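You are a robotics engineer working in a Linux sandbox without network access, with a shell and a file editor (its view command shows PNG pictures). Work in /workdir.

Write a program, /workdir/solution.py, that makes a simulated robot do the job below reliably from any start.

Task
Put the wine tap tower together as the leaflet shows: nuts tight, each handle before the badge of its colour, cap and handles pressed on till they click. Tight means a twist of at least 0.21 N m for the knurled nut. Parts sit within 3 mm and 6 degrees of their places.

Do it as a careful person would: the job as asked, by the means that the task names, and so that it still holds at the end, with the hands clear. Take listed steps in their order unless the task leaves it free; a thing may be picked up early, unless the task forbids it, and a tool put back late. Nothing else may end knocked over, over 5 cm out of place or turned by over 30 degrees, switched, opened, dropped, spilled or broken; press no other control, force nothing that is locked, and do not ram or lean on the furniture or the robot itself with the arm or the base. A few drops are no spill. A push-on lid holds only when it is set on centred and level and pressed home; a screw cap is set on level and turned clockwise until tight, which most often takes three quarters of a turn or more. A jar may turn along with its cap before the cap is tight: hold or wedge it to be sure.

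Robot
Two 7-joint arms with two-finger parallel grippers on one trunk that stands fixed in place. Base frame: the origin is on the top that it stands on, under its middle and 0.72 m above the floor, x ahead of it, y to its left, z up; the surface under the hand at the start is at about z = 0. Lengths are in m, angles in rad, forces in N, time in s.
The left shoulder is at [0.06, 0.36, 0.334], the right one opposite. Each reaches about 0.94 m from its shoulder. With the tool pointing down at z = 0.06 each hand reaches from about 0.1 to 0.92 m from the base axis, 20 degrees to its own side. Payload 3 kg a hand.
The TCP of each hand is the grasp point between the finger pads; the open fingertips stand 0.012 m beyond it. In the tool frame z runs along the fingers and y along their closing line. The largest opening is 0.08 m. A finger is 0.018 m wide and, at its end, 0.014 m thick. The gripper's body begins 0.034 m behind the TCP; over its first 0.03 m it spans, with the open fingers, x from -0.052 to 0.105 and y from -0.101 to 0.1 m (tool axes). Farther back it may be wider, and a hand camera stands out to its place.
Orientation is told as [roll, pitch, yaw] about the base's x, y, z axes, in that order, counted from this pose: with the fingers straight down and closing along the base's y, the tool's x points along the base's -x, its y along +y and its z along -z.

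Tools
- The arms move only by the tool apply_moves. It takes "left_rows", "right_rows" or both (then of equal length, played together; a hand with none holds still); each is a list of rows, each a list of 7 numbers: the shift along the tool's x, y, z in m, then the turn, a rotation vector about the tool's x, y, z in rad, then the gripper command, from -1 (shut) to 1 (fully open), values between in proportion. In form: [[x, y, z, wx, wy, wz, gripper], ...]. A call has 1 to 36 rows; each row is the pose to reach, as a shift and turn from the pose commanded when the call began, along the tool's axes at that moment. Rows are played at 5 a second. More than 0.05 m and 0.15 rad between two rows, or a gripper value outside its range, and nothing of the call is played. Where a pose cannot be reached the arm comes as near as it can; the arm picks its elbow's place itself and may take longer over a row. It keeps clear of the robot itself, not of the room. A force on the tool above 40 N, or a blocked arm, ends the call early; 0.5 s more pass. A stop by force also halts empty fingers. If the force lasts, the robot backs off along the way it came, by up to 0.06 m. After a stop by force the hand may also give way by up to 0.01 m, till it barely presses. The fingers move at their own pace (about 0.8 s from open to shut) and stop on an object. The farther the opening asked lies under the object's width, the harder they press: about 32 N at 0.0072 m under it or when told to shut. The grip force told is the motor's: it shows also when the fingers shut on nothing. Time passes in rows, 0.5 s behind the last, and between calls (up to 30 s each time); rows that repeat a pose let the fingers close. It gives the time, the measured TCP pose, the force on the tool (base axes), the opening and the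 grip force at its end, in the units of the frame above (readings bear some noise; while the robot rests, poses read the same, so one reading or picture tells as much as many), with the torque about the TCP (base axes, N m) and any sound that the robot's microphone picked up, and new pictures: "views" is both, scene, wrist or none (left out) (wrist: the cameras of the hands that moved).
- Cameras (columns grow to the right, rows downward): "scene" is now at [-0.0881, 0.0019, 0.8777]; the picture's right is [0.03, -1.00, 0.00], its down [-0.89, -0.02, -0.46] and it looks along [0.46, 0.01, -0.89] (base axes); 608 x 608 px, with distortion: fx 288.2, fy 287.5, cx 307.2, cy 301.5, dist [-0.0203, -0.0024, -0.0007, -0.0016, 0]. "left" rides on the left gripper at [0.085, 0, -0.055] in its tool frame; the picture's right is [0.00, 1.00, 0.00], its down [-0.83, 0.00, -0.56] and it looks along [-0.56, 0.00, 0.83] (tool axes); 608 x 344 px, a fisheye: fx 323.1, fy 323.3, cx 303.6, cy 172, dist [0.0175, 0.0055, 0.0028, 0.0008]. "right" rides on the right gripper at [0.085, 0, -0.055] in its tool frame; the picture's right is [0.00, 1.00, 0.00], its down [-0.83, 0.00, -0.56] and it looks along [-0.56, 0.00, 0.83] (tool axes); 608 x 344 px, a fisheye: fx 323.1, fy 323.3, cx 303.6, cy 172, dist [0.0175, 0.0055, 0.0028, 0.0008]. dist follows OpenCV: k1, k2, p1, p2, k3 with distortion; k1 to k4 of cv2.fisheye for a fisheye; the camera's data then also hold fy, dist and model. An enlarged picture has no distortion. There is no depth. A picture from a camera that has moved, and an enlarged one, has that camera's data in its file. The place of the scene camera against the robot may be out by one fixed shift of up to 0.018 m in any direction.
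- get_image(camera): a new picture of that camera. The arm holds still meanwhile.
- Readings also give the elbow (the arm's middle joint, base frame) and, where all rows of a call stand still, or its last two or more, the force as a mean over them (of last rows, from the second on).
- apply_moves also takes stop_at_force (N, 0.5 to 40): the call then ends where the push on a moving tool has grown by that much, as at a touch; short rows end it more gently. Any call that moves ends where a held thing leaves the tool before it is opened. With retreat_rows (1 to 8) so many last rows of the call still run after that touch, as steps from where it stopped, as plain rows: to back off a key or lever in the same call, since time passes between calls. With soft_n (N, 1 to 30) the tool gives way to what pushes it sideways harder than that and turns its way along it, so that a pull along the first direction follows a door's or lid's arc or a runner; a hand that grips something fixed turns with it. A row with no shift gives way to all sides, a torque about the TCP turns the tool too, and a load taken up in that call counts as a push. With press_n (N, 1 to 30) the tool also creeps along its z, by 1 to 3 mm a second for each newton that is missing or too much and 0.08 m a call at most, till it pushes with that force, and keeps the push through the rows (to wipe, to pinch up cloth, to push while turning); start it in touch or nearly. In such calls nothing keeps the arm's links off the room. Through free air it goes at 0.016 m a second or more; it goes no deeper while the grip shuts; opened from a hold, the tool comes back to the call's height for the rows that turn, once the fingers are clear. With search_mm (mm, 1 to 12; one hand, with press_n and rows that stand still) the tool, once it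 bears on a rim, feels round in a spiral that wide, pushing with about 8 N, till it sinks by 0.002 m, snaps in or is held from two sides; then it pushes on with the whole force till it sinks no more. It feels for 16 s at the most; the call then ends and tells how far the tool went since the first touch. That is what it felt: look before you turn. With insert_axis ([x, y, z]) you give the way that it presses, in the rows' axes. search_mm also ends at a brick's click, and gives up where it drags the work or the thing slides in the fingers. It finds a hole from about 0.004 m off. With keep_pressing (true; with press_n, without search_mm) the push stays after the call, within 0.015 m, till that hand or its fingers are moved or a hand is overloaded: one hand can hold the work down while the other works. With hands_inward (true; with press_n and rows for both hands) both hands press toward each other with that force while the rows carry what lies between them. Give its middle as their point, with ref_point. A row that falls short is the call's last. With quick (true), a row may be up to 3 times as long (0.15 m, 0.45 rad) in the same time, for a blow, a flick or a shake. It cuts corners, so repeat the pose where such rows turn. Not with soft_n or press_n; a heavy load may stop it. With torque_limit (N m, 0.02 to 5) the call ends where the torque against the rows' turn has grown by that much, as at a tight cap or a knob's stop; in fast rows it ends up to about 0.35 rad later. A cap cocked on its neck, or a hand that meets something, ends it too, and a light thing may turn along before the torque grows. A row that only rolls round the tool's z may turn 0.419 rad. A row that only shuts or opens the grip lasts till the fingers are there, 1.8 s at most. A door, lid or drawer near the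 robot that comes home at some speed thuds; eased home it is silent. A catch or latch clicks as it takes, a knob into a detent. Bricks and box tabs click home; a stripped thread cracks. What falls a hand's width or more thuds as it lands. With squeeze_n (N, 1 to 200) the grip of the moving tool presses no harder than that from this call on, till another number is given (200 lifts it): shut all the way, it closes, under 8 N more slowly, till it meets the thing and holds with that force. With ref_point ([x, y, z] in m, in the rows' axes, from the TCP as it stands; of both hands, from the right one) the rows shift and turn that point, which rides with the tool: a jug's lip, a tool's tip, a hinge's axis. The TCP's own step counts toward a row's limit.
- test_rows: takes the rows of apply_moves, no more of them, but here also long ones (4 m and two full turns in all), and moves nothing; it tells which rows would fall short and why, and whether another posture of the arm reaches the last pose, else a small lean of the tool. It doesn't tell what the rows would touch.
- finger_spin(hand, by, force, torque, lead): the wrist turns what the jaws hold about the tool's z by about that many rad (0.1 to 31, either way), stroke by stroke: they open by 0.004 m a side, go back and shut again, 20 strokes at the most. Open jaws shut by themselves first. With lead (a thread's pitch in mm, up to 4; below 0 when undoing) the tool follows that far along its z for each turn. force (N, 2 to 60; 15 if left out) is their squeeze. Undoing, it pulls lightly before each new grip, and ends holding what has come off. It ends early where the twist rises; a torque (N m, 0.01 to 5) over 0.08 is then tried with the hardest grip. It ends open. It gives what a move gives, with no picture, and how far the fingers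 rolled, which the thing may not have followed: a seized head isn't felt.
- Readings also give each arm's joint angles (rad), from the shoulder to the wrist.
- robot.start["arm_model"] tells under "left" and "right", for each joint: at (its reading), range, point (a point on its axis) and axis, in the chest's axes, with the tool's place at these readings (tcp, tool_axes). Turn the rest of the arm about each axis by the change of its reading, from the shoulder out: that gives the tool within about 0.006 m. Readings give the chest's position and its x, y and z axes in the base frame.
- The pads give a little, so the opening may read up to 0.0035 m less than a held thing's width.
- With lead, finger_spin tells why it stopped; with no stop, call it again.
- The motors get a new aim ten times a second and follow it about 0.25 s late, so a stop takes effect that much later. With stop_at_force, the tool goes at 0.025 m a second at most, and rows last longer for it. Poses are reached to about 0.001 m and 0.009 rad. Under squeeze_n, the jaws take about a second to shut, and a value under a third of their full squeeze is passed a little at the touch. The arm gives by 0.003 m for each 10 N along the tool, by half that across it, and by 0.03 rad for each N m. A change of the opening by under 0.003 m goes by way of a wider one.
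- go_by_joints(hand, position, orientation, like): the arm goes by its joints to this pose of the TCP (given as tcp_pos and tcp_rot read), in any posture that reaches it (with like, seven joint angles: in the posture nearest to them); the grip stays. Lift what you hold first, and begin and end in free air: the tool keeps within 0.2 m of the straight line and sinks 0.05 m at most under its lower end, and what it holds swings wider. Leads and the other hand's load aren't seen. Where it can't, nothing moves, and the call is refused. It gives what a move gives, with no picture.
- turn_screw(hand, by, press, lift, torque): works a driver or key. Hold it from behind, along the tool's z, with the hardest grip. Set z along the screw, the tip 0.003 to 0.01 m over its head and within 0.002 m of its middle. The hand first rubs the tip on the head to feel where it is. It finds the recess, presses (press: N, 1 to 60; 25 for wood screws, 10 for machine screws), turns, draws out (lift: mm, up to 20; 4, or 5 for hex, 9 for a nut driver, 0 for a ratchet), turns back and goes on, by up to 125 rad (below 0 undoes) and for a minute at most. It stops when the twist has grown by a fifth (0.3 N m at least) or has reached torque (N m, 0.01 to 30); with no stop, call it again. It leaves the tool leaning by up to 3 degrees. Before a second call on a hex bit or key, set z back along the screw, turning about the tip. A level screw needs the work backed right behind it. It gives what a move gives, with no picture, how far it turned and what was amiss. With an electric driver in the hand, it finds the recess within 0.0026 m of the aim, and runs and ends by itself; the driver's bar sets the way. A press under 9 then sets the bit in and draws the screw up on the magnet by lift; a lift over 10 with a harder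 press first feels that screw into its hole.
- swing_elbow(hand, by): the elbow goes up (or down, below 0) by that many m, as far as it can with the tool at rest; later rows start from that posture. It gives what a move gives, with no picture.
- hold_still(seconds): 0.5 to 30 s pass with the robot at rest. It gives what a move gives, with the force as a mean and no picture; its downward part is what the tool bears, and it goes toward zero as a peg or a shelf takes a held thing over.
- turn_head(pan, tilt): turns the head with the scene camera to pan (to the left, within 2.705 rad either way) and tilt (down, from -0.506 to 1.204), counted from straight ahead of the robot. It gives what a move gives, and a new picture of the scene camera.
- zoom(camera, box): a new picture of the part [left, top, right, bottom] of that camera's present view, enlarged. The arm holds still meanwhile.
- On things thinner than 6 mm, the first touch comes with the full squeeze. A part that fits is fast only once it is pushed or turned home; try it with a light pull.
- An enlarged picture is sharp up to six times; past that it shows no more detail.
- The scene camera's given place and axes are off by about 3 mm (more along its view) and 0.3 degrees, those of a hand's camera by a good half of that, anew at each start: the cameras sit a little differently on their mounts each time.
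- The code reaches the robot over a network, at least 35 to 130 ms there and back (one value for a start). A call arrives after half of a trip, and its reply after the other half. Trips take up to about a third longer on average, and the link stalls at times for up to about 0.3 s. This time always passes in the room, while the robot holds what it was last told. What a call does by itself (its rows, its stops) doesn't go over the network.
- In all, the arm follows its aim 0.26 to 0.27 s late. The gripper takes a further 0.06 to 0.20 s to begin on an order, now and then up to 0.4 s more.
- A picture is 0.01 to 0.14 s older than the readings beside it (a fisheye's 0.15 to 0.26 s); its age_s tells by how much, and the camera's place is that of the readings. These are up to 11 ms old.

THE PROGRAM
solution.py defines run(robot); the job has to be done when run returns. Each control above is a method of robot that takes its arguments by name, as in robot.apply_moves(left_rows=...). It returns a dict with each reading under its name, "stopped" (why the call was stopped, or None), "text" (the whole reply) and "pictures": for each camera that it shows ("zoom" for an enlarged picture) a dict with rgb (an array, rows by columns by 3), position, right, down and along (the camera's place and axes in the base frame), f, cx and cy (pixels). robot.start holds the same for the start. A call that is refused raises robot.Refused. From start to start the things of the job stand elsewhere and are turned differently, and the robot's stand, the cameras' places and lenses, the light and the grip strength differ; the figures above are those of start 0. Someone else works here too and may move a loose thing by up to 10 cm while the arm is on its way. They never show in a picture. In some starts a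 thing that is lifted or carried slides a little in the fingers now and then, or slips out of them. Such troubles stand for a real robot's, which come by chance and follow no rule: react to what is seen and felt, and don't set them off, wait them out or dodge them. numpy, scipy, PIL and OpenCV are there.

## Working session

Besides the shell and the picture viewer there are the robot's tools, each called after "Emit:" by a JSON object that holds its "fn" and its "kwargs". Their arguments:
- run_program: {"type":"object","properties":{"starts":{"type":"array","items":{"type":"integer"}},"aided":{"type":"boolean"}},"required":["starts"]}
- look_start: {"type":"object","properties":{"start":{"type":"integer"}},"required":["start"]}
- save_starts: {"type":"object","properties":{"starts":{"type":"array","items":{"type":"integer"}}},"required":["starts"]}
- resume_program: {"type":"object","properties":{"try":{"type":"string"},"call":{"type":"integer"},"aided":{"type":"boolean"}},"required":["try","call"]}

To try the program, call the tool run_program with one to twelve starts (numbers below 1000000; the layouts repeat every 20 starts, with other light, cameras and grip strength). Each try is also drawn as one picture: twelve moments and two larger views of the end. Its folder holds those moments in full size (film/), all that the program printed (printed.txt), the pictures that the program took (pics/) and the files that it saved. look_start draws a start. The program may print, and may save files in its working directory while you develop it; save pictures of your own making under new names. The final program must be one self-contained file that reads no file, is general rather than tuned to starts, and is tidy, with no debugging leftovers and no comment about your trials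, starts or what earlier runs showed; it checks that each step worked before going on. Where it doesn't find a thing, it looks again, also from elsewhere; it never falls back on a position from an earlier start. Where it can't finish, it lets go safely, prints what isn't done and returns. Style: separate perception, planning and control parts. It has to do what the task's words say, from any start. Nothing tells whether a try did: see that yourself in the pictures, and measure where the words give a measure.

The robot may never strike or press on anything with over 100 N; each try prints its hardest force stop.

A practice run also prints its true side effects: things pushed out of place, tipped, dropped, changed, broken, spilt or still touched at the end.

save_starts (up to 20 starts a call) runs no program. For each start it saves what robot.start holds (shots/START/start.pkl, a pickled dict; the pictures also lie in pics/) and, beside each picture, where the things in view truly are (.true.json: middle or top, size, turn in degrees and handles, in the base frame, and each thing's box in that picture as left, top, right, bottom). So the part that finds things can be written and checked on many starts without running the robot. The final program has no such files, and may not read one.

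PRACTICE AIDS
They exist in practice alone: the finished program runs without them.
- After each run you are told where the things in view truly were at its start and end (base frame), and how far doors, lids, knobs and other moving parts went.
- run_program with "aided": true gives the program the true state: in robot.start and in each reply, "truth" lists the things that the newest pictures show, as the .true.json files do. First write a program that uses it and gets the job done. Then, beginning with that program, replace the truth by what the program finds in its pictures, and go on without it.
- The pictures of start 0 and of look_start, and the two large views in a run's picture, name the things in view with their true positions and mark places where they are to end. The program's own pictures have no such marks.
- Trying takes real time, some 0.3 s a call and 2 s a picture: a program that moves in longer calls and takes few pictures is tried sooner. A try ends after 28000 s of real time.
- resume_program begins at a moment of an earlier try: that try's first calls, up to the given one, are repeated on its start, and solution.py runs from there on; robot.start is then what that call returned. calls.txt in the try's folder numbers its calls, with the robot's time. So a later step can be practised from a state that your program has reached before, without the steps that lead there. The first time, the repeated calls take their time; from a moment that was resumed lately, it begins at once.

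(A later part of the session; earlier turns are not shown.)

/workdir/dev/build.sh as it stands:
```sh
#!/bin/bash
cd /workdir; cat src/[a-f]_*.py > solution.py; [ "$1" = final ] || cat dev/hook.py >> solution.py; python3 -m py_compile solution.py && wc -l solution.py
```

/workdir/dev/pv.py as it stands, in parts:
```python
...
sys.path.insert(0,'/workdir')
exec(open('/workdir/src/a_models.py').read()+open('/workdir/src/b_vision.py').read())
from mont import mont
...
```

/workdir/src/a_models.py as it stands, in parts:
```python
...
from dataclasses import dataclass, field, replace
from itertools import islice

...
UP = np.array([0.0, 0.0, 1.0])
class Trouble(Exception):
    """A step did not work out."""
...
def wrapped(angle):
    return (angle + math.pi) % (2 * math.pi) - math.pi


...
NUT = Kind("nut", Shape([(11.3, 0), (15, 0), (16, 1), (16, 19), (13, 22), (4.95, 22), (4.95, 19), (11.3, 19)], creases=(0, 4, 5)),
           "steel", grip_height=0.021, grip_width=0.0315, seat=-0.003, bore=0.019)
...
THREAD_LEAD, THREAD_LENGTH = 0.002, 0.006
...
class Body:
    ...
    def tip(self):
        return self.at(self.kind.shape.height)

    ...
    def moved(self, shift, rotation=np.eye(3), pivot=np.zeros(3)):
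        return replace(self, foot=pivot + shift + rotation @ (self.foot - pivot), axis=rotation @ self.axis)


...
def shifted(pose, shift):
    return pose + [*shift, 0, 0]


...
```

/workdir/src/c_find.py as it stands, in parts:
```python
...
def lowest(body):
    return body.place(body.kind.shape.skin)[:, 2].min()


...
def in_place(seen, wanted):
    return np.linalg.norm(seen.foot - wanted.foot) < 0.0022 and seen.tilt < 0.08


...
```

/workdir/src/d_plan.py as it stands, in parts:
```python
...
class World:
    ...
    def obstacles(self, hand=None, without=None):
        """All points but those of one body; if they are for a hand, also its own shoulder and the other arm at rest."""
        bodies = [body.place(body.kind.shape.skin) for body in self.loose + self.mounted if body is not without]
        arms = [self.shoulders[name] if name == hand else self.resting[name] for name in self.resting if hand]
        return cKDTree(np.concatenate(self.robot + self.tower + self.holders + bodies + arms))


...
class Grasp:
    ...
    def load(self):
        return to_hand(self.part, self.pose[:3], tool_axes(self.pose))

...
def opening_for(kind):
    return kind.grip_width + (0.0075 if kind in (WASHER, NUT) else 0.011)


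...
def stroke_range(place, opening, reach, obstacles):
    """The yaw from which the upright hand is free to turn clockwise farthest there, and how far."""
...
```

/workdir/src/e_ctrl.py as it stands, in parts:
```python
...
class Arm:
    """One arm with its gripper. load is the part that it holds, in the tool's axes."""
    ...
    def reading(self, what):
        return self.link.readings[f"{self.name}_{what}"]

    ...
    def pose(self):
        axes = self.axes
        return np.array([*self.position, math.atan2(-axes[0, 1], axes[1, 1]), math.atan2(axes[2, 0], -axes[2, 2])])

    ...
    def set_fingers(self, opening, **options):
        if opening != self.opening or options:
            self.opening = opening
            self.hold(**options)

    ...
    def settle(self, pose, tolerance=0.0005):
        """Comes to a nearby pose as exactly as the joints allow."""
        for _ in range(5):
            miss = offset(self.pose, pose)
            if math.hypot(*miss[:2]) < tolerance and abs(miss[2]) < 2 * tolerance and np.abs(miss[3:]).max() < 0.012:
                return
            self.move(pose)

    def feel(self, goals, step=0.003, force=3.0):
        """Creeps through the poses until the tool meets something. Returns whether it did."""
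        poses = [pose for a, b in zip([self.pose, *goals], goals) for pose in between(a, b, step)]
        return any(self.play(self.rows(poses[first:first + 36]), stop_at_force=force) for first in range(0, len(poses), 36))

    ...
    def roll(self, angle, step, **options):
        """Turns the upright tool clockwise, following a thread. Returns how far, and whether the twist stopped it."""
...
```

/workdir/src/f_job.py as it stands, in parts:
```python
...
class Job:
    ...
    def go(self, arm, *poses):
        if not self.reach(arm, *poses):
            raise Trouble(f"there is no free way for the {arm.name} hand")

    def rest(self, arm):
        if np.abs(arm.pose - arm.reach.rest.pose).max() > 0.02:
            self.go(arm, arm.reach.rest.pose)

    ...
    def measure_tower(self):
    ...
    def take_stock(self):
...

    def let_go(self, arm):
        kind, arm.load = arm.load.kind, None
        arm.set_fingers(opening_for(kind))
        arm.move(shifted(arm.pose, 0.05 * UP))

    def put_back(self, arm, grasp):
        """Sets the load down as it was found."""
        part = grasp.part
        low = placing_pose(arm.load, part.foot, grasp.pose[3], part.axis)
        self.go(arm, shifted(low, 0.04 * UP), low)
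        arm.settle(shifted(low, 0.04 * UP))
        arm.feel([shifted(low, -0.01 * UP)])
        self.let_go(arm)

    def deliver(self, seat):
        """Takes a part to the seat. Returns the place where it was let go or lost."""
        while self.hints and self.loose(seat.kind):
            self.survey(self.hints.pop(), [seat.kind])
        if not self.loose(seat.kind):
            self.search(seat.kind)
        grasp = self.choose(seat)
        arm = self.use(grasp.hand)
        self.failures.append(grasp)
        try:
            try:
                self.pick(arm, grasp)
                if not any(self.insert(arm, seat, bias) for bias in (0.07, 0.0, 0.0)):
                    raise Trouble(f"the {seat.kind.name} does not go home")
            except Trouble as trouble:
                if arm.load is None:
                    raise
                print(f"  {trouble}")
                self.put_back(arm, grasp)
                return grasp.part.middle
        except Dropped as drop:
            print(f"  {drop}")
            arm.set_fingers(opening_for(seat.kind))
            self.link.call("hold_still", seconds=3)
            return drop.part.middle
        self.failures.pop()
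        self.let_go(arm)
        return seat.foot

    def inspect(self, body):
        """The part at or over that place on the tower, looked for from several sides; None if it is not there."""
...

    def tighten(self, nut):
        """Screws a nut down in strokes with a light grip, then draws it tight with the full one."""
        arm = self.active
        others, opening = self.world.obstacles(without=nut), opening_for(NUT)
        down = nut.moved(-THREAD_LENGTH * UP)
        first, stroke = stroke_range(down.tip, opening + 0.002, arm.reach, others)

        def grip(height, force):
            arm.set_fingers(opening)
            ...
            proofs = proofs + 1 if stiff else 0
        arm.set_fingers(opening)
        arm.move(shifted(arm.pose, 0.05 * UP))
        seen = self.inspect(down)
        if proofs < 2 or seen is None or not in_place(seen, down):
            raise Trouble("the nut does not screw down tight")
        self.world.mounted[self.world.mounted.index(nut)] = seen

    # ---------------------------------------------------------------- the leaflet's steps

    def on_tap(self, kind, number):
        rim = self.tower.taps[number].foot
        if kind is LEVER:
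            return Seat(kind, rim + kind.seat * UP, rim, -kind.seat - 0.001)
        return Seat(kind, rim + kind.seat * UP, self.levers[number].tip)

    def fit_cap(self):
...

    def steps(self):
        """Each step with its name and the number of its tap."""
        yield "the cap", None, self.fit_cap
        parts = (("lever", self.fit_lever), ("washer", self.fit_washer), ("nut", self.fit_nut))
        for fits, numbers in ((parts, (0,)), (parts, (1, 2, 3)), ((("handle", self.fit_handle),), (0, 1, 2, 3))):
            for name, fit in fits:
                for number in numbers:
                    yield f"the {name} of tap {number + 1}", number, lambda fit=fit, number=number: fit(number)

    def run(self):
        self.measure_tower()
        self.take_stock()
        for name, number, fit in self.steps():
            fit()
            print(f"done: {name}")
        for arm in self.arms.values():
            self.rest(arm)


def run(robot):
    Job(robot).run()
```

```bash
cd /workdir && python3 - <<'E'
s=open('src/f_job.py').read()
a=s.index("    def tighten(self, nut):"); b=s.index("    # ---------------------------------------------------------------- the leaflet's steps")
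s=s[:a]+'''    def screw_down(self, arm, nut, down):
        """Turns a nut in strokes with a light grip, then with the full one. Returns whether it withstood the twist twice running."""
        opening = opening_for(NUT)
        first, stroke = stroke_range(down.tip, opening + 0.002, arm.reach, self.world.obstacles(without=nut))

        def grip(height, force):
            arm.set_fingers(opening)
            back = wrapped(first - arm.pose[3] - stroke / 2) + stroke / 2
            if back > 0.1:
                arm.roll(-back, 0.4)
            arm.settle(np.array([*nut.foot[:2], height, first, 0.0]), 0.0007)
            arm.set_fingers(Arm.SHUT, squeeze_n=force)
            if abs(arm.width - NUT.grip_width) > 0.003:
                raise Trouble("the nut is not between the fingers")

        self.go(arm, *(np.array([*(nut.tip + rise * UP), yaw, 0.0]) for rise, yaw in ((0.04, first), (0, first), (0, first - stroke))))
        turned, proofs = 0.0, 0
        try:
            while turned < 40 and proofs < 2:
                height = max(nut.tip[2] - THREAD_LEAD * turned / (2 * math.pi), down.tip[2])
                if not proofs:
                    grip(height, 10)
                    angle, stiff = arm.roll(stroke, 0.2, torque_limit=0.11)
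                    turned += angle
                    if not stiff and turned < 23:
                        continue
                grip(height, 200)
                angle, stiff = arm.roll(0.6, 0.02, torque_limit=self.TIGHT + float(np.clip(arm.reading("wrist_torque")[2], 0, 0.08)))
                turned += angle
                proofs = proofs + 1 if stiff else 0
        finally:
            self.let_go(arm, NUT)
        return proofs == 2

    def tighten(self, nut):
        down = nut.moved(-THREAD_LENGTH * UP)
        for _ in range(3):
            try:
                tight = self.screw_down(self.active, nut, down)
            except Trouble as trouble:
                print(f"  {trouble}")
                tight = False
            seen = self.inspect(down)
            if seen is not None:
                nut.foot = np.array([*down.foot[:2], seen.foot[2]])
                if tight and in_place(seen, down):
                    return
        raise Trouble("the nut does not screw down tight")

'''+s[b:]
s=s.replace('''    def let_go(self, arm):
        kind, arm.load = arm.load.kind, None
        arm.set_fingers''','''    def let_go(self, arm, kind):
        arm.load = None
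        arm.set_fingers''')
s=s.replace('''        arm.feel([shifted(low, -0.01 * UP)])
        self.let_go(arm)
''','''        arm.feel([shifted(low, -0.01 * UP)])
        self.let_go(arm, part.kind)
''')
s=s.replace('''        self.failures.pop()
        self.let_go(arm)
''','''        self.failures.pop()
        self.let_go(arm, seat.kind)
''')
a=s.index("    def steps(self):"); b=s.index("def run(robot):")
s=s[:a]+'''    def steps(self):
        """The name of each step, and what does it."""
        yield "the cap", self.fit_cap
        parts = (("lever", self.fit_lever), ("washer", self.fit_washer), ("nut", self.fit_nut))
        for fits, numbers in ((parts, (0,)), (parts, (1, 2, 3)), ((("handle", self.fit_handle),), (0, 1, 2, 3))):
            for name, fit in fits:
                for number in numbers:
                    yield f"the {name} of tap {number + 1}", partial(fit, number)

    def withdraw(self, arm):
        """Lowers what the hand may still hold until it rests on something, lets go and takes the hand away."""
        try:
            if arm.load is not None:
                arm.feel([shifted(arm.pose, -lowest(arm.carried) * UP)], step=0.005)
                self.let_go(arm, arm.load.kind)
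            self.rest(arm)
        except (Trouble, Dropped) as trouble:
            print(f"  {trouble}")

    def run(self):
        to_do = dict(self.steps())
        try:
            self.measure_tower()
            self.take_stock()
            for name in list(to_do):
                to_do[name]()
                del to_do[name]
                print(f"done: {name}")
        except Trouble as trouble:
            print(f"stopped: {trouble}")
            print(f"not done: {', '.join(to_do)}")
        for arm in self.arms.values():
            self.withdraw(arm)


'''+s[b:]
open('src/f_job.py','w').write(s)
s=open('src/a_models.py').read()
s=s.replace("from itertools import islice","from functools import partial\nfrom itertools import islice")
open('src/a_models.py','w').write(s)
E
grep -n "steps()\|let_go" dev/dry.py; bash dev/build.sh
```

```text
51:    for name,_,fit in job.steps():
1867 solution.py
```

```bash
cd /workdir && sed -i 's/for name,_,fit in job.steps():/for name,fit in job.steps():/' dev/dry.py
```

```text
(no output)
```

Emit:
{"fn": "run_program", "kwargs": {"starts": [0,1,2,5,13,7], "aided": true}}

```text
start 0: the program ran to its end; ended at 2436 s after 899 calls; force stops 0; side effects: none; picture: runs/028_start0/film.png
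truly, at the start (base frame, m): brass lever middle [0.344, 0.448, 0.038], turned -90.0 degrees; nylon washer middle [0.281, 0.437, 0.012], turned -94.0 degrees; brass lever middle [0.344, 0.396, 0.038], turned -90.0 degrees; nylon washer middle [0.284, 0.399, 0.012], turned -91.0 degrees; brass lever middle [0.344, 0.344, 0.038], turned -90.0 degrees; nylon washer middle [0.302, 0.331, 0.012], turned -107.0 degrees; brass lever middle [0.344, 0.292, 0.038], turned -90.0 degrees; nylon washer middle [0.264, 0.292, 0.02], turned -90.0 degrees; knurled nut middle [0.266, -0.184, 0.019], turned -88.0 degrees; green handle middle [0.324, -0.296, 0.048], turned -90.0 degrees; knurled nut middle [0.272, -0.242, 0.019], turned -94.0 degrees; yellow handle middle [0.324, -0.192, 0.048], turned -90.0 degrees; knurled nut middle [0.26, -0.293, 0.019], turned -84.0 degrees; pink handle middle [0.324, -0.348, 0.048], turned -90.0 degrees; knurled nut middle [0.272, -0.347, 0.019], turned -85.0 degrees; red handle middle [0.324, -0.244, 0.048], turned -90.0 degrees
truly, at the end (base frame, m): brass lever middle [0.334, 0.094, 0.212], turned -90.0 degrees; nylon washer middle [0.281, 0.437, 0.012], turned -94.0 degrees; brass lever middle [0.297, 0.388, 0.019], turned 24.0 degrees; nylon washer middle [0.281, 0.399, 0.012], turned -91.0 degrees; brass lever middle [0.334, 0.182, 0.212], turned -89.0 degrees; nylon washer middle [0.302, 0.331, 0.012], turned -107.0 degrees; brass lever middle [0.334, 0.006, 0.212], turned -170.0 degrees; nylon washer middle [0.334, 0.182, 0.208], turned -91.0 degrees; knurled nut middle [0.334, 0.182, 0.206], turned -40.0 degrees; green handle middle [0.324, -0.296, 0.048], turned -90.0 degrees; knurled nut middle [0.272, -0.242, 0.019], turned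 -94.0 degrees; yellow handle middle [0.324, -0.192, 0.048], turned -90.0 degrees; knurled nut middle [0.26, -0.293, 0.019], turned -84.0 degrees; pink handle middle [0.324, -0.348, 0.048], turned -90.0 degrees; knurled nut middle [0.272, -0.347, 0.019], turned -85.0 degrees; red handle middle [0.324, -0.244, 0.048], turned -90.0 degrees

start 1: the program ran to its end; ended at 282 s after 159 calls; force stops 0; side effects: none; picture: runs/028_start1/film.png
truly, at the start (base frame, m): brass lever middle [0.344, 0.448, 0.038], turned -90.0 degrees; nylon washer middle [0.284, 0.447, 0.012], turned -85.0 degrees; brass lever middle [0.344, 0.396, 0.038], turned -90.0 degrees; nylon washer middle [0.301, 0.337, 0.012], turned -108.0 degrees; brass lever middle [0.344, 0.344, 0.038], turned -90.0 degrees; nylon washer middle [0.306, 0.297, 0.012], turned -76.0 degrees; brass lever middle [0.344, 0.292, 0.038], turned -90.0 degrees; nylon washer middle [0.264, 0.292, 0.02], turned -90.0 degrees; knurled nut middle [0.233, -0.186, 0.019], turned -89.0 degrees; green handle middle [0.324, -0.296, 0.048], turned -90.0 degrees; knurled nut middle [0.262, -0.241, 0.019], turned -92.0 degrees; yellow handle middle [0.324, -0.192, 0.048], turned -90.0 degrees; knurled nut middle [0.249, -0.296, 0.019], turned -85.0 degrees; pink handle middle [0.324, -0.348, 0.048], turned -90.0 degrees; knurled nut middle [0.259, -0.352, 0.019], turned -64.0 degrees; red handle middle [0.324, -0.244, 0.048], turned -90.0 degrees
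truly, at the end (base frame, m): brass lever middle [0.344, 0.448, 0.038], turned -90.0 degrees; nylon washer middle [0.284, 0.447, 0.012], turned -85.0 degrees; brass lever middle [0.344, 0.396, 0.038], turned -90.0 degrees; nylon washer middle [0.301, 0.337, 0.012], turned -108.0 degrees; brass lever middle [0.334, 0.182, 0.212], turned -87.0 degrees; nylon washer middle [0.306, 0.297, 0.012], turned -76.0 degrees; brass lever middle [0.344, 0.292, 0.038], turned -90.0 degrees; nylon washer middle [0.264, 0.292, 0.02], turned -90.0 degrees; knurled nut middle [0.233, -0.186, 0.019], turned -89.0 degrees; green handle middle [0.324, -0.296, 0.048], turned -90.0 degrees; knurled nut middle [0.262, -0.241, 0.019], turned -92.0 degrees; yellow handle middle [0.324, -0.192, 0.048], turned -90.0 degrees; knurled nut middle [0.249, -0.296, 0.019], turned -85.0 degrees; pink handle middle [0.324, -0.348, 0.048], turned -90.0 degrees; knurled nut middle [0.259, -0.352, 0.019], turned -64.0 degrees; red handle middle [0.324, -0.244, 0.048], turned -90.0 degrees

start 2: the program ran to its end; ended at 1383 s after 798 calls; force stops 0; side effects: none; picture: runs/028_start2/film.png
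truly, at the start (base frame, m): brass lever middle [0.344, 0.448, 0.038], turned -90.0 degrees; nylon washer middle [0.3, 0.39, 0.012], turned -89.0 degrees; brass lever middle [0.344, 0.396, 0.038], turned -90.0 degrees; nylon washer middle [0.264, 0.396, 0.02], turned -90.0 degrees; brass lever middle [0.344, 0.344, 0.038], turned -90.0 degrees; nylon washer middle [0.304, 0.333, 0.012], turned -52.0 degrees; brass lever middle [0.344, 0.292, 0.038], turned -90.0 degrees; nylon washer middle [0.264, 0.292, 0.02], turned -90.0 degrees; knurled nut middle [0.244, -0.192, 0.019], turned -90.0 degrees; green handle middle [0.324, -0.296, 0.048], turned -90.0 degrees; knurled nut middle [0.24, -0.246, 0.019], turned -92.0 degrees; yellow handle middle [0.324, -0.192, 0.048], turned -90.0 degrees; knurled nut middle [0.244, -0.299, 0.019], turned -85.0 degrees; pink handle middle [0.324, -0.348, 0.048], turned -90.0 degrees; knurled nut middle [0.24, -0.356, 0.019], turned -87.0 degrees; red handle middle [0.324, -0.244, 0.048], turned -90.0 degrees
truly, at the end (base frame, m): brass lever middle [0.334, 0.006, 0.212], turned -90.0 degrees; nylon washer middle [0.334, 0.006, 0.208], turned -20.0 degrees; brass lever middle [0.335, 0.094, 0.212], turned -90.0 degrees; nylon washer middle [0.334, 0.181, 0.208], turned -113.0 degrees; brass lever middle [0.334, 0.182, 0.212], turned -90.0 degrees; nylon washer middle [0.335, 0.093, 0.208], turned -53.0 degrees; brass lever middle [0.334, -0.082, 0.212], turned 179.0 degrees; nylon washer middle [0.334, -0.082, 0.208], turned -97.0 degrees; knurled nut middle [0.334, 0.182, 0.206], turned -102.0 degrees; green handle middle [0.334, 0.182, 0.261], turned -90.0 degrees; knurled nut middle [0.334, 0.094, 0.206], turned -106.0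 degrees; yellow handle middle [0.335, 0.094, 0.261], turned -147.0 degrees; knurled nut middle [0.334, 0.006, 0.206], turned -84.0 degrees; pink handle middle [0.334, 0.006, 0.261], turned -89.0 degrees; knurled nut middle [0.334, -0.082, 0.206], turned -120.0 degrees; red handle middle [0.334, -0.082, 0.261], turned -85.0 degrees

start 5: the program ran to its end; ended at 304 s after 172 calls; force stops 0; side effects: none; picture: runs/028_start5/film.png
truly, at the start (base frame, m): brass lever middle [0.344, 0.448, 0.038], turned -90.0 degrees; nylon washer middle [0.307, 0.436, 0.012], turned -120.0 degrees; brass lever middle [0.344, 0.396, 0.038], turned -90.0 degrees; nylon washer middle [0.307, 0.337, 0.012], turned -97.0 degrees; brass lever middle [0.344, 0.344, 0.038], turned -90.0 degrees; nylon washer middle [0.266, 0.329, 0.016], turned -87.0 degrees; brass lever middle [0.344, 0.292, 0.038], turned -90.0 degrees; nylon washer middle [0.264, 0.292, 0.02], turned -90.0 degrees; knurled nut middle [0.257, -0.196, 0.019], turned -89.0 degrees; green handle middle [0.324, -0.296, 0.048], turned -90.0 degrees; knurled nut middle [0.244, -0.244, 0.019], turned -90.0 degrees; yellow handle middle [0.324, -0.192, 0.048], turned -90.0 degrees; knurled nut middle [0.249, -0.297, 0.019], turned -94.0 degrees; pink handle middle [0.324, -0.348, 0.048], turned -90.0 degrees; knurled nut middle [0.257, -0.358, 0.019], turned -84.0 degrees; red handle middle [0.324, -0.244, 0.048], turned -90.0 degrees
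truly, at the end (base frame, m): brass lever middle [0.344, 0.448, 0.038], turned -90.0 degrees; nylon washer middle [0.307, 0.436, 0.012], turned -120.0 degrees; brass lever middle [0.344, 0.396, 0.038], turned -90.0 degrees; nylon washer middle [0.307, 0.337, 0.012], turned -97.0 degrees; brass lever middle [0.334, 0.182, 0.212], turned -88.0 degrees; nylon washer middle [0.266, 0.329, 0.016], turned -87.0 degrees; brass lever middle [0.344, 0.292, 0.038], turned -90.0 degrees; nylon washer middle [0.264, 0.292, 0.02], turned -90.0 degrees; knurled nut middle [0.257, -0.196, 0.019], turned -89.0 degrees; green handle middle [0.324, -0.296, 0.048], turned -90.0 degrees; knurled nut middle [0.244, -0.244, 0.019], turned -90.0 degrees; yellow handle middle [0.324, -0.192, 0.048], turned -90.0 degrees; knurled nut middle [0.249, -0.297, 0.019], turned -94.0 degrees; pink handle middle [0.324, -0.348, 0.048], turned -90.0 degrees; knurled nut middle [0.257, -0.358, 0.019], turned -84.0 degrees; red handle middle [0.324, -0.244, 0.048], turned -90.0 degrees

start 13: the program ran to its end; ended at 772 s after 429 calls; force stops 0; side effects: none; picture: runs/028_start13/film.png
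truly, at the start (base frame, m): brass lever middle [0.344, 0.448, 0.038], turned -90.0 degrees; nylon washer middle [0.297, 0.445, 0.012], turned -95.0 degrees; brass lever middle [0.344, 0.396, 0.038], turned -90.0 degrees; nylon washer middle [0.279, 0.393, 0.016], turned -99.0 degrees; brass lever middle [0.344, 0.344, 0.038], turned -90.0 degrees; nylon washer middle [0.264, 0.344, 0.02], turned -90.0 degrees; brass lever middle [0.344, 0.292, 0.038], turned -90.0 degrees; nylon washer middle [0.303, 0.329, 0.012], turned -93.0 degrees; knurled nut middle [0.244, -0.192, 0.019], turned -90.0 degrees; green handle middle [0.324, -0.296, 0.048], turned -90.0 degrees; knurled nut middle [0.244, -0.244, 0.019], turned -90.0 degrees; yellow handle middle [0.324, -0.192, 0.048], turned -90.0 degrees; knurled nut middle [0.267, -0.296, 0.019], turned -96.0 degrees; pink handle middle [0.324, -0.348, 0.048], turned -90.0 degrees; knurled nut middle [0.276, -0.346, 0.019], turned -93.0 degrees; red handle middle [0.324, -0.244, 0.048], turned -90.0 degrees
truly, at the end (base frame, m): brass lever middle [0.334, 0.006, 0.212], turned -55.0 degrees; nylon washer middle [0.285, 0.388, 0.012], turned -98.0 degrees; brass lever middle [0.334, 0.094, 0.212], turned -93.0 degrees; nylon washer middle [0.335, 0.006, 0.208], turned -66.0 degrees; brass lever middle [0.334, 0.182, 0.212], turned -88.0 degrees; nylon washer middle [0.334, 0.182, 0.208], turned -159.0 degrees; brass lever middle [0.334, -0.083, 0.212], turned 167.0 degrees; nylon washer middle [0.335, 0.094, 0.208], turned -82.0 degrees; knurled nut middle [0.334, 0.182, 0.206], turned -101.0 degrees; green handle middle [0.324, -0.296, 0.048], turned -90.0 degrees; knurled nut middle [0.244, -0.244, 0.019], turned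 -90.0 degrees; yellow handle middle [0.324, -0.192, 0.048], turned -90.0 degrees; knurled nut middle [0.267, -0.296, 0.019], turned -96.0 degrees; pink handle middle [0.324, -0.348, 0.048], turned -90.0 degrees; knurled nut middle [0.276, -0.346, 0.019], turned -93.0 degrees; red handle middle [0.324, -0.244, 0.048], turned -90.0 degrees

start 7: the program ran to its end; ended at 708 s after 372 calls; force stops 0; side effects: none; picture: runs/028_start7/film.png
truly, at the start (base frame, m): brass lever middle [0.344, 0.448, 0.038], turned -90.0 degrees; nylon washer middle [0.276, 0.432, 0.012], turned -91.0 degrees; brass lever middle [0.344, 0.396, 0.038], turned -90.0 degrees; nylon washer middle [0.302, 0.359, 0.012], turned -101.0 degrees; brass lever middle [0.344, 0.344, 0.038], turned -90.0 degrees; nylon washer middle [0.264, 0.344, 0.02], turned -90.0 degrees; brass lever middle [0.344, 0.292, 0.038], turned -90.0 degrees; nylon washer middle [0.307, 0.31, 0.012], turned -69.0 degrees; knurled nut middle [0.266, -0.181, 0.019], turned -93.0 degrees; green handle middle [0.324, -0.296, 0.048], turned -90.0 degrees; knurled nut middle [0.237, -0.237, 0.019], turned -88.0 degrees; yellow handle middle [0.324, -0.192, 0.048], turned -90.0 degrees; knurled nut middle [0.242, -0.292, 0.019], turned -99.0 degrees; pink handle middle [0.324, -0.348, 0.048], turned -90.0 degrees; knurled nut middle [0.26, -0.347, 0.019], turned -92.0 degrees; red handle middle [0.324, -0.244, 0.048], turned -90.0 degrees
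truly, at the end (base frame, m): brass lever middle [0.334, 0.006, 0.212], turned -89.0 degrees; nylon washer middle [0.291, 0.35, 0.012], turned -81.0 degrees; brass lever middle [0.334, 0.094, 0.212], turned -102.0 degrees; nylon washer middle [0.334, 0.094, 0.208], turned -171.0 degrees; brass lever middle [0.334, 0.182, 0.212], turned -87.0 degrees; nylon washer middle [0.334, 0.182, 0.208], turned -160.0 degrees; brass lever middle [0.334, -0.082, 0.212], turned -45.0 degrees; nylon washer middle [0.307, 0.31, 0.012], turned -69.0 degrees; knurled nut middle [0.266, -0.181, 0.019], turned -93.0 degrees; green handle middle [0.324, -0.296, 0.048], turned -90.0 degrees; knurled nut middle [0.334, 0.182, 0.206], turned -139.0 degrees; yellow handle middle [0.324, -0.192, 0.048], turned -90.0 degrees; knurled nut middle [0.242, -0.292, 0.019], turned -99.0 degrees; pink handle middle [0.324, -0.348, 0.048], turned -90.0 degrees; knurled nut middle [0.26, -0.347, 0.019], turned -92.0 degrees; red handle middle [0.324, -0.244, 0.048], turned -90.0 degrees
```

```bash
cd /workdir; for s in 1 5; do echo == $s; grep -v '^\s*$' runs/028_start$s/printed.txt | cut -c1-200 | grep -n "survey\|washer\|stopped\|reach_any\|gbj\|>" | tail -32; done
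```

```text
== 1
4:[  63   99.3] survey [304.5, 369.6, 24.8] 11.3s
5:[  63   99.3]       washer [301.1, 336.8, 13.2] tilt 8.5 sc 1.08 | err [0.1, -0.2, 1.2] ttilt 0
6:[  63   99.3]       washer [306.1, 296.3, 12.9] tilt 14.9 sc 1.08 | err [0.1, -0.7, 0.9] ttilt 0
7:[  63   99.3]       washer [263.3, 291.7, 20.3] tilt 9.6 sc 1.08 | err [-0.7, -0.3, 0.3] ttilt 0
8:[  63   99.3]       washer [283.5, 448.1, 14.4] tilt 16.8 sc 1.08 | err [-0.5, 1.1, 2.4] ttilt 0
13:[  70  119.8] survey [318.7, -273.7, 33.5] 10.6s
28:[  91  161.4]    > heard: snap
56:[ 155  274.1]    reach_any left False 0 0.0s []
58:stopped: there is no free way for the left hand
59:not done: the lever of tap 1, the washer of tap 1, the nut of tap 1, the lever of tap 2, the lever of tap 3, the lever of tap 4, the washer of tap 2, the washer of tap 3, the washer of tap 4, the nut 
== 5
4:[  63  100.0] survey [309.4, 362.3, 24.8] 10.5s
5:[  63  100.0]       washer [306.7, 336.4, 13.2] tilt 7.5 sc 1.08 | err [-0.3, -0.6, 1.2] ttilt 0
6:[  63  100.0]       washer [306.8, 436.3, 13.5] tilt 0.0 sc 1.08 | err [-0.2, 0.3, 1.5] ttilt 0
7:[  63  100.0]       washer [263.3, 292.0, 20.7] tilt 8.1 sc 1.08 | err [-0.7, -0.0, 0.7] ttilt 0
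8:[  63  100.0]       washer [265.6, 329.3, 16.3] tilt 26.0 sc 1.04 | err [-0.4, 0.3, 0.3] ttilt 28
13:[  71  119.3] survey [327.7, -287.5, 33.5] 11.6s
29:[ 100  171.5]    > heard: snap
60:[ 168  295.6]    reach_any left False 0 0.0s []
62:stopped: there is no free way for the left hand
63:not done: the lever of tap 1, the washer of tap 1, the nut of tap 1, the lever of tap 2, the lever of tap 3, the lever of tap 4, the washer of tap 2, the washer of tap 3, the washer of tap 4, the nut 
```

```bash
cd /workdir && for s in 7 13; do echo == $s; grep -v '^\s*$' runs/028_start$s/printed.txt | cut -c1-180 | tail -32; done
```

```text
== 7
[ 289  533.1]   press 4 {'search_mm': 3} foot [333.6, 5.3, 182.1] F [0.0, 0.4, 0.9]
[ 293  536.9]   mounted lever [332.6, 6.0, 212.7] tilt 0.4 sc 0.87 | err [-1.4, -0.0, 0.7] ttilt 0 d [-0.6, -0.0, 1.2]
done: the lever of tap 3
[ 293  536.9] choose right lever [ 0.343  0.293  0.058 -0.8   -0.1  ] cost 2.38 3.6s
[ 301  554.1]   again lever [343.3, 292.5, 37.4] tilt 0.0 sc 0.90 | err [-0.7, 0.5, -0.6] ttilt 0 moved [0.6, -0.2, -0.1]
[ 316  574.6]   inhand lever [333.9, -81.6, 260.3] tilt 0.1 sc 0.65 | err [0.9, 0.4, -1.7] ttilt 0 d [-0.0, 0.3, -1.2]
[ 318  578.5]   feel False tcp [333.6, -82.0, 262.7] foot [333.5, -81.6, 210.9] F [1.0, -0.3, -0.1] w 0.0078
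[ 324  585.2]   feel True tcp [333.3, -82.1, 246.7] foot [333.7, -81.8, 194.9] F [0.8, 0.2, -1.1] w 0.0078
[ 325  606.9]   press 4 {'search_mm': 3} foot [334.3, -81.8, 182.5] F [4.4, 0.6, -1.6]
[ 329  610.9]   mounted lever [333.5, -81.8, 210.7] tilt 0.4 sc 0.86 | err [-0.5, 0.2, -1.3] ttilt 0 d [-0.4, 0.0, -0.8]
done: the lever of tap 4
[ 329  610.9] choose left washer [0.303 0.36  0.024 0.    0.5  ] cost 1.48 4.7s
[ 336  627.0]   again washer [301.4, 358.6, 12.3] tilt 0.0 sc 0.96 | err [-0.6, -0.4, 0.3] ttilt 0 moved [-0.3, -1.0, 0.0]
[ 344  640.2]   inhand washer [332.8, 93.3, 272.3] tilt 0.6 sc 0.51 | err [-0.2, 0.3, -0.7] ttilt 0 d [-0.3, -0.9, -0.7]
[ 350  647.5]   feel False tcp [333.6, 94.4, 263.2] foot [333.0, 94.4, 246.6] F [-0.1, 0.8, 0.5] w 0.0192
[ 351  652.3]   feel True tcp [334.3, 93.8, 219.5] foot [333.7, 93.9, 202.9] F [0.0, -0.3, 0.6] w 0.0192
[ 355  656.3]   mounted washer [333.5, 94.3, 207.8] tilt 0.1 sc 0.80 | err [-0.5, 0.3, -0.2] ttilt 0 d [-0.2, 0.0, -0.2]
done: the washer of tap 2
[ 355  656.3] choose left washer [ 0.277  0.433  0.024 -0.427  0.6  ] cost 2.49 3.0s
[ 361  667.4]   again None moved None
  the washer is no longer where it was
[ 369  676.0] survey [275.9, 433.5, 13.4] 42.5s
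[ 369  676.0]       washer [290.2, 351.3, 16.5] tilt 8.6 sc 1.08 | err [-0.8, 1.3, 4.5] ttilt 0
[ 369  676.0]       washer [306.1, 310.4, 15.9] tilt 13.8 sc 1.06 | err [-0.9, 0.4, 3.9] ttilt 0
  no hand can bring a washer to its place
  no hand can bring a washer to its place
  no hand can bring a washer to its place
  no hand can bring a washer to its place
  no hand can bring a washer to its place
stopped: the washer could not be put on
not done: the washer of tap 3, the washer of tap 4, the nut of tap 2, the nut of tap 3, the nut of tap 4, the handle of tap 1, the handle of tap 2, the handle of tap 3, the handle 
[ 370  708.4] END cpu 192
== 13
[ 346  637.6]   again washer [302.6, 329.1, 12.3] tilt 0.0 sc 0.93 | err [-0.4, 0.1, 0.3] ttilt 0 moved [-0.6, 0.6, -0.4]
[ 358  654.8]   inhand washer [333.3, 94.1, 275.6] tilt 0.4 sc 0.63 | err [-0.7, 0.1, 1.6] ttilt 0 d [0.1, 0.5, 1.0]
[ 361  659.4]   feel False tcp [333.5, 93.8, 263.1] foot [332.9, 94.1, 248.5] F [-0.7, -0.5, 0.1] w 0.0195
[ 364  665.7]   feel True tcp [334.9, 93.6, 219.8] foot [334.2, 94.0, 205.2] F [-0.5, 1.1, 1.3] w 0.0195
[ 368  669.3]   mounted washer [334.1, 93.6, 209.1] tilt 0.1 sc 0.84 | err [-0.9, -0.4, 1.1] ttilt 0 d [0.4, -0.3, 1.1]
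done: the washer of tap 2
[ 368  669.3] choose left washer [ 0.279  0.393  0.024 -0.172  0.5  ] cost 1.44 2.6s
[ 374  679.3]   again washer [278.1, 393.1, 16.7] tilt 28.8 sc 0.82 | err [-0.9, 0.1, 0.7] ttilt 29 moved [-0.2, 0.3, 1.1]
[ 383  693.1]   inhand washer [333.6, 5.9, 273.6] tilt 0.4 sc 0.67 | err [-0.4, -0.1, 0.6] ttilt 1 d [0.0, -0.1, 0.3]
[ 384  696.3]   feel False tcp [330.7, 6.2, 256.7] foot [333.0, 5.7, 246.6] F [-0.1, 0.6, -0.5] w 0.0194
[ 385  701.0]   feel True tcp [331.8, 5.8, 216.5] foot [334.1, 5.4, 206.4] F [0.5, 0.8, 0.2] w 0.0194
[ 386  705.3]   press 4 {'search_mm': 3} foot [332.1, 7.0, 206.2] F [0.9, -0.9, -0.3]
[ 387  709.9]   press 4 {'search_mm': 5} foot [331.8, 6.2, 206.2] F [1.6, 0.0, 0.3]
[ 391  715.7]   inhand washer [333.8, 6.0, 272.4] tilt 0.4 sc 0.58 | err [-1.2, -0.0, 0.4] ttilt 1 d [0.0, 0.1, -0.5]
[ 397  723.0]   feel False tcp [330.5, 5.4, 256.4] foot [332.7, 5.5, 245.7] F [-0.2, 1.3, 0.3] w 0.0193
[ 403  731.5]   feel True tcp [331.3, 5.3, 216.4] foot [333.5, 5.3, 205.7] F [0.6, 0.1, 0.5] w 0.0193
[ 407  735.1]   mounted washer [333.5, 6.4, 209.2] tilt 0.2 sc 0.84 | err [-1.5, 0.4, 1.2] ttilt 0 d [-0.2, 0.6, 1.2]
done: the washer of tap 3
[ 407  735.1] choose left washer [0.297 0.445 0.02  0.891 0.1  ] cost 2.16 2.7s
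[ 413  746.7]   again washer [297.1, 445.0, 12.3] tilt 0.0 sc 0.93 | err [0.1, -0.0, 0.3] ttilt 0 moved [0.0, -0.1, 0.8]
  go_by_joints was refused: it found no way there; nothing moved
  go_by_joints was refused: it found no way there; nothing moved
  go_by_joints was refused: it found no way there; nothing moved
  go_by_joints was refused: it found no way there; nothing moved
[ 419  757.3]    reach_any left False 4 3.0s [ 0.334 -0.082  0.283  0.895  0.101]
  there is no way to bring the washer over its place
[ 419  757.3]    reach_any left False 0 0.0s []
  there is no free way for the left hand
stopped: there is no free way for the left hand
not done: the washer of tap 4, the nut of tap 2, the nut of tap 3, the nut of tap 4, the handle of tap 1, the handle of tap 2, the handle of tap 3, the handle of tap 4
[ 420  762.2]   feel True tcp [297.4, 445.0, 24.2] foot [294.7, 441.7, 10.7] F [-0.1, -0.2, 0.4] w 0.0188
[ 425  771.8] END cpu 158
```

```bash
cd /workdir && for s in 1 5; do echo == $s; grep -v '^\s*$' runs/028_start$s/printed.txt | cut -c1-180 | tail -34 | grep -v "^not done" | head -32; done
```

```text
== 1
[  91  161.4]    > heard: snap
[  91  161.4]   press 12 {} foot [433.3, 49.7, 220.7] F [-7.7, -4.2, 9.3]
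[  95  165.4]   mounted cap [433.4, 50.4, 242.1] tilt 0.1 sc 0.84 d [0.0, 0.1, 0.1]
done: the cap
[  95  165.4] choose left lever [0.344 0.344 0.058 0.    0.3  ] cost 0.97 8.7s
[ 103  185.8]   again lever [343.1, 344.3, 38.1] tilt 0.0 sc 0.91 | err [-0.9, 0.3, 0.1] ttilt 0 moved [-0.6, 0.2, 0.5]
[ 113  199.7]   inhand lever [333.8, 182.4, 265.7] tilt 8.2 sc 0.71 | err [-1.2, 0.4, 4.7] ttilt 0 d [4.1, -0.1, 4.3]
[ 116  203.3]   inhand lever [334.0, 182.8, 261.3] tilt 0.0 sc 0.68 | err [-0.0, -0.2, 4.3] ttilt 8 d [-0.1, 0.0, -0.2]
[ 117  206.1]   feel False tcp [336.4, 182.8, 254.4] foot [333.5, 182.5, 209.1] F [-0.8, -0.6, -0.7] w 0.0075
[ 120  208.7]   feel True tcp [336.6, 182.3, 253.3] foot [333.3, 182.4, 208.0] F [0.2, -1.2, 0.5] w 0.0075
[ 121  214.3]   press 4 {'search_mm': 3} foot [336.8, 181.8, 193.2] F [-1.2, -0.3, 0.4]
[ 122  215.3]   feel True tcp [339.6, 181.7, 238.4] foot [336.8, 181.9, 193.1] F [-0.2, -0.4, -0.5] w 0.0075
[ 123  219.6]   press 4 {'search_mm': 5} foot [334.5, 181.6, 193.0] F [-2.1, -1.0, 1.1]
[ 127  223.9]   inhand lever [334.5, 182.3, 262.6] tilt 2.8 sc 0.73 | err [-0.5, 0.3, 5.6] ttilt 5 d [1.7, 0.3, 0.7]
[ 133  230.7]   feel False tcp [337.2, 182.3, 253.7] foot [333.9, 182.4, 209.2] F [-0.1, 1.0, -1.2] w 0.0075
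[ 134  231.8]   feel True tcp [337.3, 181.8, 252.5] foot [334.1, 182.3, 208.0] F [1.0, 1.0, 0.5] w 0.0075
[ 135  235.7]   press 4 {'search_mm': 3} foot [335.8, 182.1, 193.7] F [-0.7, -0.4, 0.5]
[ 136  236.7]   feel True tcp [339.0, 181.6, 238.1] foot [335.9, 182.1, 193.6] F [0.1, 0.5, -0.6] w 0.0075
[ 137  242.8]   press 4 {'search_mm': 5} foot [333.2, 182.5, 187.9] F [-0.1, -0.3, 0.1]
[ 138  243.8]   feel True tcp [336.4, 182.5, 232.4] foot [333.2, 182.5, 187.9] F [1.1, 0.0, 0.5] w 0.0075
[ 142  248.4]   inhand lever [335.0, 182.7, 261.9] tilt 2.5 sc 0.77 | err [-1.0, 0.7, 5.9] ttilt 4 d [2.2, 0.1, 0.3]
[ 146  253.6]   feel False tcp [337.8, 181.4, 253.1] foot [334.8, 181.6, 208.9] F [-0.6, -0.4, -0.7] w 0.0075
[ 150  257.0]   feel True tcp [336.2, 181.7, 253.0] foot [332.9, 181.9, 208.9] F [0.1, 0.5, -0.2] w 0.0075
[ 151  262.4]   press 4 {'search_mm': 3} foot [335.5, 182.3, 191.7] F [0.4, -0.3, -0.4]
[ 152  263.4]   feel True tcp [337.7, 182.1, 235.5] foot [335.4, 182.2, 191.3] F [-0.1, 0.3, -0.8] w 0.0075
[ 153  270.7]   press 4 {'search_mm': 5} foot [334.2, 182.7, 188.0] F [0.2, -1.1, 0.2]
[ 154  271.7]   feel True tcp [336.6, 182.5, 232.2] foot [334.3, 182.6, 188.0] F [0.6, -0.9, -0.4] w 0.0075
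  the lever does not go home
[ 155  274.1]    reach_any left False 0 0.0s []
  there is no free way for the left hand
stopped: there is no free way for the left hand
[ 156  276.2]   feel True tcp [336.2, 182.5, 247.2] foot [334.0, 182.6, 203.0] F [1.0, 0.4, -0.8] w 0.0075
== 5
[ 103  175.7]      then [-0.5, 0.0, -9.0]
[ 104  175.7]   mounted cap [433.7, 49.5, 242.2] tilt 0.1 sc 0.82 d [-0.1, -0.4, 0.2]
done: the cap
[ 104  175.7] choose left lever [0.344 0.344 0.057 0.    0.3  ] cost 0.97 8.6s
[ 112  196.6]   again lever [343.6, 343.5, 37.3] tilt 0.0 sc 0.90 | err [-0.4, -0.5, -0.7] ttilt 0 moved [0.1, -0.8, 0.5]
[ 126  214.1]   inhand lever [333.3, 181.1, 266.2] tilt 8.9 sc 0.70 | err [-0.7, -0.9, 4.2] ttilt 0 d [3.9, -0.6, 5.3]
[ 129  217.8]   inhand lever [333.9, 181.3, 262.2] tilt 0.3 sc 0.69 | err [-0.1, -0.7, 5.2] ttilt 9 d [-0.0, -0.0, 0.7]
[ 132  222.2]   feel False tcp [337.4, 182.4, 252.8] foot [333.7, 181.4, 209.8] F [0.5, 0.4, 0.2] w 0.0078
[ 133  223.4]   feel True tcp [337.2, 182.2, 251.6] foot [333.6, 181.4, 208.5] F [0.1, 0.1, -0.5] w 0.0078
[ 134  229.4]   press 4 {'search_mm': 3} foot [336.9, 181.4, 194.4] F [-1.2, 0.4, -0.3]
[ 135  230.5]   feel True tcp [339.7, 181.8, 237.3] foot [336.9, 181.4, 194.2] F [-0.3, 0.1, 0.8] w 0.0078
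[ 136  236.7]   press 4 {'search_mm': 5} foot [334.6, 181.5, 188.0] F [-1.0, 0.2, -0.1]
[ 137  237.7]   feel True tcp [337.4, 182.3, 231.0] foot [334.6, 181.5, 187.9] F [0.0, 0.4, 1.0] w 0.0078
[ 141  242.4]   inhand lever [333.8, 181.6, 262.9] tilt 3.5 sc 0.73 | err [-1.2, -0.4, 6.9] ttilt 5 d [1.9, -0.1, 1.5]
[ 143  246.3]   feel True tcp [337.7, 182.8, 251.3] foot [333.9, 181.9, 209.9] F [-0.1, -0.9, -0.3] w 0.0078
[ 144  251.9]   press 4 {'search_mm': 3} foot [336.3, 181.4, 196.7] F [-0.3, -0.8, 0.0]
[ 145  253.0]   feel True tcp [339.8, 182.2, 237.4] foot [336.2, 181.3, 195.9] F [0.1, -0.2, -1.8] w 0.0078
[ 146  258.2]   press 4 {'search_mm': 5} foot [333.1, 180.7, 194.0] F [-3.1, 0.8, 0.7]
[ 147  259.6]   feel True tcp [336.7, 181.5, 231.6] foot [332.8, 180.8, 190.2] F [-3.4, -0.6, -0.3] w 0.0078
[ 151  264.6]   inhand lever [336.1, 181.6, 259.6] tilt 2.7 sc 0.71 | err [-0.9, -0.4, 4.6] ttilt 4 d [3.6, 0.0, -2.0]
[ 154  268.2]   inhand lever [334.3, 181.6, 260.3] tilt 0.3 sc 0.76 | err [0.3, -0.4, 4.3] ttilt 7 d [-0.2, 0.0, -1.1]
[ 157  272.6]   feel False tcp [335.4, 183.1, 253.5] foot [333.4, 182.4, 209.0] F [0.1, 0.1, -0.3] w 0.0078
[ 163  278.0]   feel True tcp [336.0, 182.6, 251.5] foot [334.1, 181.9, 207.0] F [1.2, -0.1, 0.1] w 0.0078
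[ 164  282.9]   press 4 {'search_mm': 3} foot [336.1, 181.6, 189.1] F [-0.1, 0.5, -0.4]
[ 165  283.9]   feel True tcp [337.7, 182.0, 232.9] foot [336.1, 181.4, 188.4] F [-0.8, -0.7, -3.3] w 0.0078
[ 166  291.9]   press 4 {'search_mm': 5} foot [334.0, 180.7, 186.1] F [0.0, 0.0, -0.2]
[ 167  293.0]   feel True tcp [336.2, 181.3, 230.6] foot [334.0, 180.8, 186.1] F [-0.9, 0.0, 1.1] w 0.0078
  the lever does not go home
[ 168  295.6]    reach_any left False 0 0.0s []
  there is no free way for the left hand
stopped: there is no free way for the left hand
[ 169  298.5]   feel True tcp [336.3, 181.8, 230.6] foot [334.1, 181.0, 186.1] F [-1.3, 0.1, 1.5] w 0.0078
```

```bash
cd /workdir && grep -v '^\s*$' runs/028_start0/printed.txt | cut -c1-170 | sed -n '/done: the lever of tap 3/,$p' | grep -v "washer \[" | head -70
```

```text
done: the lever of tap 3
[ 414  755.3] survey [290.9, 388.1, 15.5] 17.3s
[ 417  776.5]    reach_any left False 0 0.0s []
[ 417  776.5]    reach_any left False 0 0.0s []
[ 417  776.5] survey [439.4, 116.7, 37.5] 0.3s
[ 423  782.0] survey [512.0, 110.9, 15.5] 12.1s
[ 426  797.0]    reach_any left False 0 0.0s []
[ 426  797.0]    reach_any left False 0 0.0s []
[ 426  797.0] survey [439.0, 2.6, 37.5] 0.2s
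[ 429  801.7]    reach_any left False 0 0.0s []
[ 432  804.4] survey [445.3, 230.8, 37.5] 21.7s
[ 438  831.0] survey [283.5, 150.3, 232.0] 24.8s
[ 446  868.5] survey [283.5, -49.7, 232.0] 21.5s
[ 446  868.5]       yellow handle [323.4, -190.6, 47.5] tilt 0.0 sc 1.05 | err [-0.6, 1.4, -0.5] ttilt 0
[ 446  868.5]       red handle [323.3, -243.2, 47.2] tilt 0.0 sc 0.99 | err [-0.7, 0.8, -0.8] ttilt 0
[ 446  868.5]       nut [271.0, -240.9, 18.4] tilt 0.0 sc 0.94 | err [-1.0, 1.1, -0.6] ttilt 0
[ 453  900.5] survey [283.4, 370.3, 232.0] 17.0s
[ 460  927.0] survey [283.6, -269.7, 232.0] 18.2s
[ 460  927.0]       pink handle [323.4, -347.0, 46.9] tilt 0.0 sc 1.04 | err [-0.6, 1.0, -1.1] ttilt 0
[ 460  927.0]       nut [271.7, -346.0, 17.8] tilt 0.0 sc 1.01 | err [-0.3, 1.0, -1.2] ttilt 0
[ 460  927.0]       nut [259.1, -292.1, 18.1] tilt 0.0 sc 1.01 | err [-0.9, 0.9, -0.9] ttilt 0
[ 460  927.0]       yellow handle [323.9, -191.3, 46.9] tilt 0.0 sc 1.01 | err [-0.1, 0.7, -1.1] ttilt 0
[ 460  927.0]       red handle [323.4, -243.2, 47.6] tilt 0.0 sc 0.99 | err [-0.6, 0.8, -0.4] ttilt 0
[ 460  927.0]       nut [271.2, -241.0, 18.6] tilt 0.0 sc 0.94 | err [-0.8, 1.0, -0.4] ttilt 0
[ 460  927.0]       green handle [323.5, -295.4, 47.4] tilt 0.0 sc 0.88 | err [-0.5, 0.6, -0.6] ttilt 0
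[ 467  953.8] survey [133.5, 150.2, 232.0] 15.3s
[ 474  980.2] survey [133.5, -49.8, 232.0] 13.5s
[ 481 1002.8] survey [133.4, 370.2, 232.0] 17.5s
[ 488 1029.0] survey [133.6, -269.8, 232.0] 14.5s
[ 488 1029.0]       red handle [323.4, -243.2, 47.6] tilt 0.0 sc 0.99 | err [-0.6, 0.8, -0.4] ttilt 0
[ 488 1029.0]       nut [272.0, -346.3, 17.0] tilt 0.0 sc 0.95 | err [0.0, 0.7, -2.0] ttilt 0
[ 488 1029.0]       nut [271.3, -241.2, 17.4] tilt 0.0 sc 0.94 | err [-0.7, 0.8, -1.6] ttilt 0
[ 488 1029.0]       nut [259.4, -292.3, 17.3] tilt 0.0 sc 0.90 | err [-0.6, 0.7, -1.7] ttilt 0
[ 488 1029.0]       green handle [323.5, -295.4, 47.4] tilt 0.0 sc 0.88 | err [-0.5, 0.6, -0.6] ttilt 0
  no lever is to be found
[ 503 1086.0] survey [290.9, 388.1, 15.5] 15.1s
[ 509 1106.9] survey [512.0, 110.9, 15.5] 12.7s
[ 512 1121.8]    reach_any left False 0 0.0s []
[ 512 1121.8]    reach_any left False 0 0.0s []
[ 512 1121.8] survey [439.4, 116.7, 37.5] 0.2s
[ 515 1126.0]    reach_any left False 0 0.0s []
[ 515 1126.0]    reach_any left False 0 0.0s []
[ 515 1126.0] survey [439.0, 2.6, 37.5] 0.2s
[ 521 1132.8] survey [283.5, 150.3, 232.0] 22.3s
[ 528 1166.3] survey [283.5, -49.7, 232.0] 18.4s
[ 528 1166.3]       yellow handle [323.3, -190.6, 47.2] tilt 0.0 sc 1.06 | err [-0.7, 1.4, -0.8] ttilt 0
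[ 528 1166.3]       red handle [323.4, -243.2, 47.6] tilt 0.0 sc 0.99 | err [-0.6, 0.8, -0.4] ttilt 0
[ 528 1166.3]       nut [271.3, -241.2, 17.4] tilt 0.0 sc 0.94 | err [-0.7, 0.8, -1.6] ttilt 0
[ 535 1195.3] survey [283.4, 370.3, 232.0] 15.3s
[ 542 1219.3] survey [283.6, -269.7, 232.0] 17.4s
[ 542 1219.3]       pink handle [323.2, -347.1, 46.6] tilt 0.0 sc 1.04 | err [-0.8, 0.9, -1.4] ttilt 0
[ 542 1219.3]       nut [271.5, -346.1, 17.8] tilt 0.0 sc 1.02 | err [-0.5, 0.9, -1.2] ttilt 0
[ 542 1219.3]       yellow handle [323.6, -191.2, 46.9] tilt 0.0 sc 1.01 | err [-0.4, 0.8, -1.1] ttilt 0
[ 542 1219.3]       nut [258.8, -292.1, 18.2] tilt 0.0 sc 0.99 | err [-1.2, 0.9, -0.8] ttilt 0
[ 542 1219.3]       red handle [323.1, -243.3, 47.3] tilt 0.0 sc 0.99 | err [-0.9, 0.7, -0.7] ttilt 0
[ 542 1219.3]       nut [270.9, -241.1, 18.7] tilt 0.0 sc 0.93 | err [-1.1, 0.9, -0.3] ttilt 0
[ 542 1219.3]       green handle [323.2, -295.5, 47.5] tilt 0.0 sc 0.87 | err [-0.8, 0.5, -0.5] ttilt 0
[ 549 1245.4] survey [133.5, 150.2, 232.0] 12.5s
[ 556 1268.8] survey [133.5, -49.8, 232.0] 11.6s
[ 563 1289.4] survey [133.4, 370.2, 232.0] 17.1s
[ 570 1315.1] survey [133.6, -269.8, 232.0] 14.2s
[ 570 1315.1]       red handle [323.1, -243.3, 47.3] tilt 0.0 sc 0.99 | err [-0.9, 0.7, -0.7] ttilt 0
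[ 570 1315.1]       nut [271.6, -346.0, 17.8] tilt 0.0 sc 0.95 | err [-0.4, 1.0, -1.2] ttilt 0
[ 570 1315.1]       nut [270.9, -241.1, 18.2] tilt 0.0 sc 0.93 | err [-1.1, 0.9, -0.8] ttilt 0
[ 570 1315.1]       nut [259.0, -292.2, 18.0] tilt 0.0 sc 0.91 | err [-1.0, 0.8, -1.0] ttilt 0
[ 570 1315.1]       green handle [323.2, -295.5, 47.5] tilt 0.0 sc 0.87 | err [-0.8, 0.5, -0.5] ttilt 0
  no lever is to be found
[ 585 1369.0] survey [290.9, 388.1, 15.5] 15.5s
[ 588 1388.5]    reach_any left False 0 0.0s []
[ 588 1388.5]    reach_any left False 0 0.0s []
```

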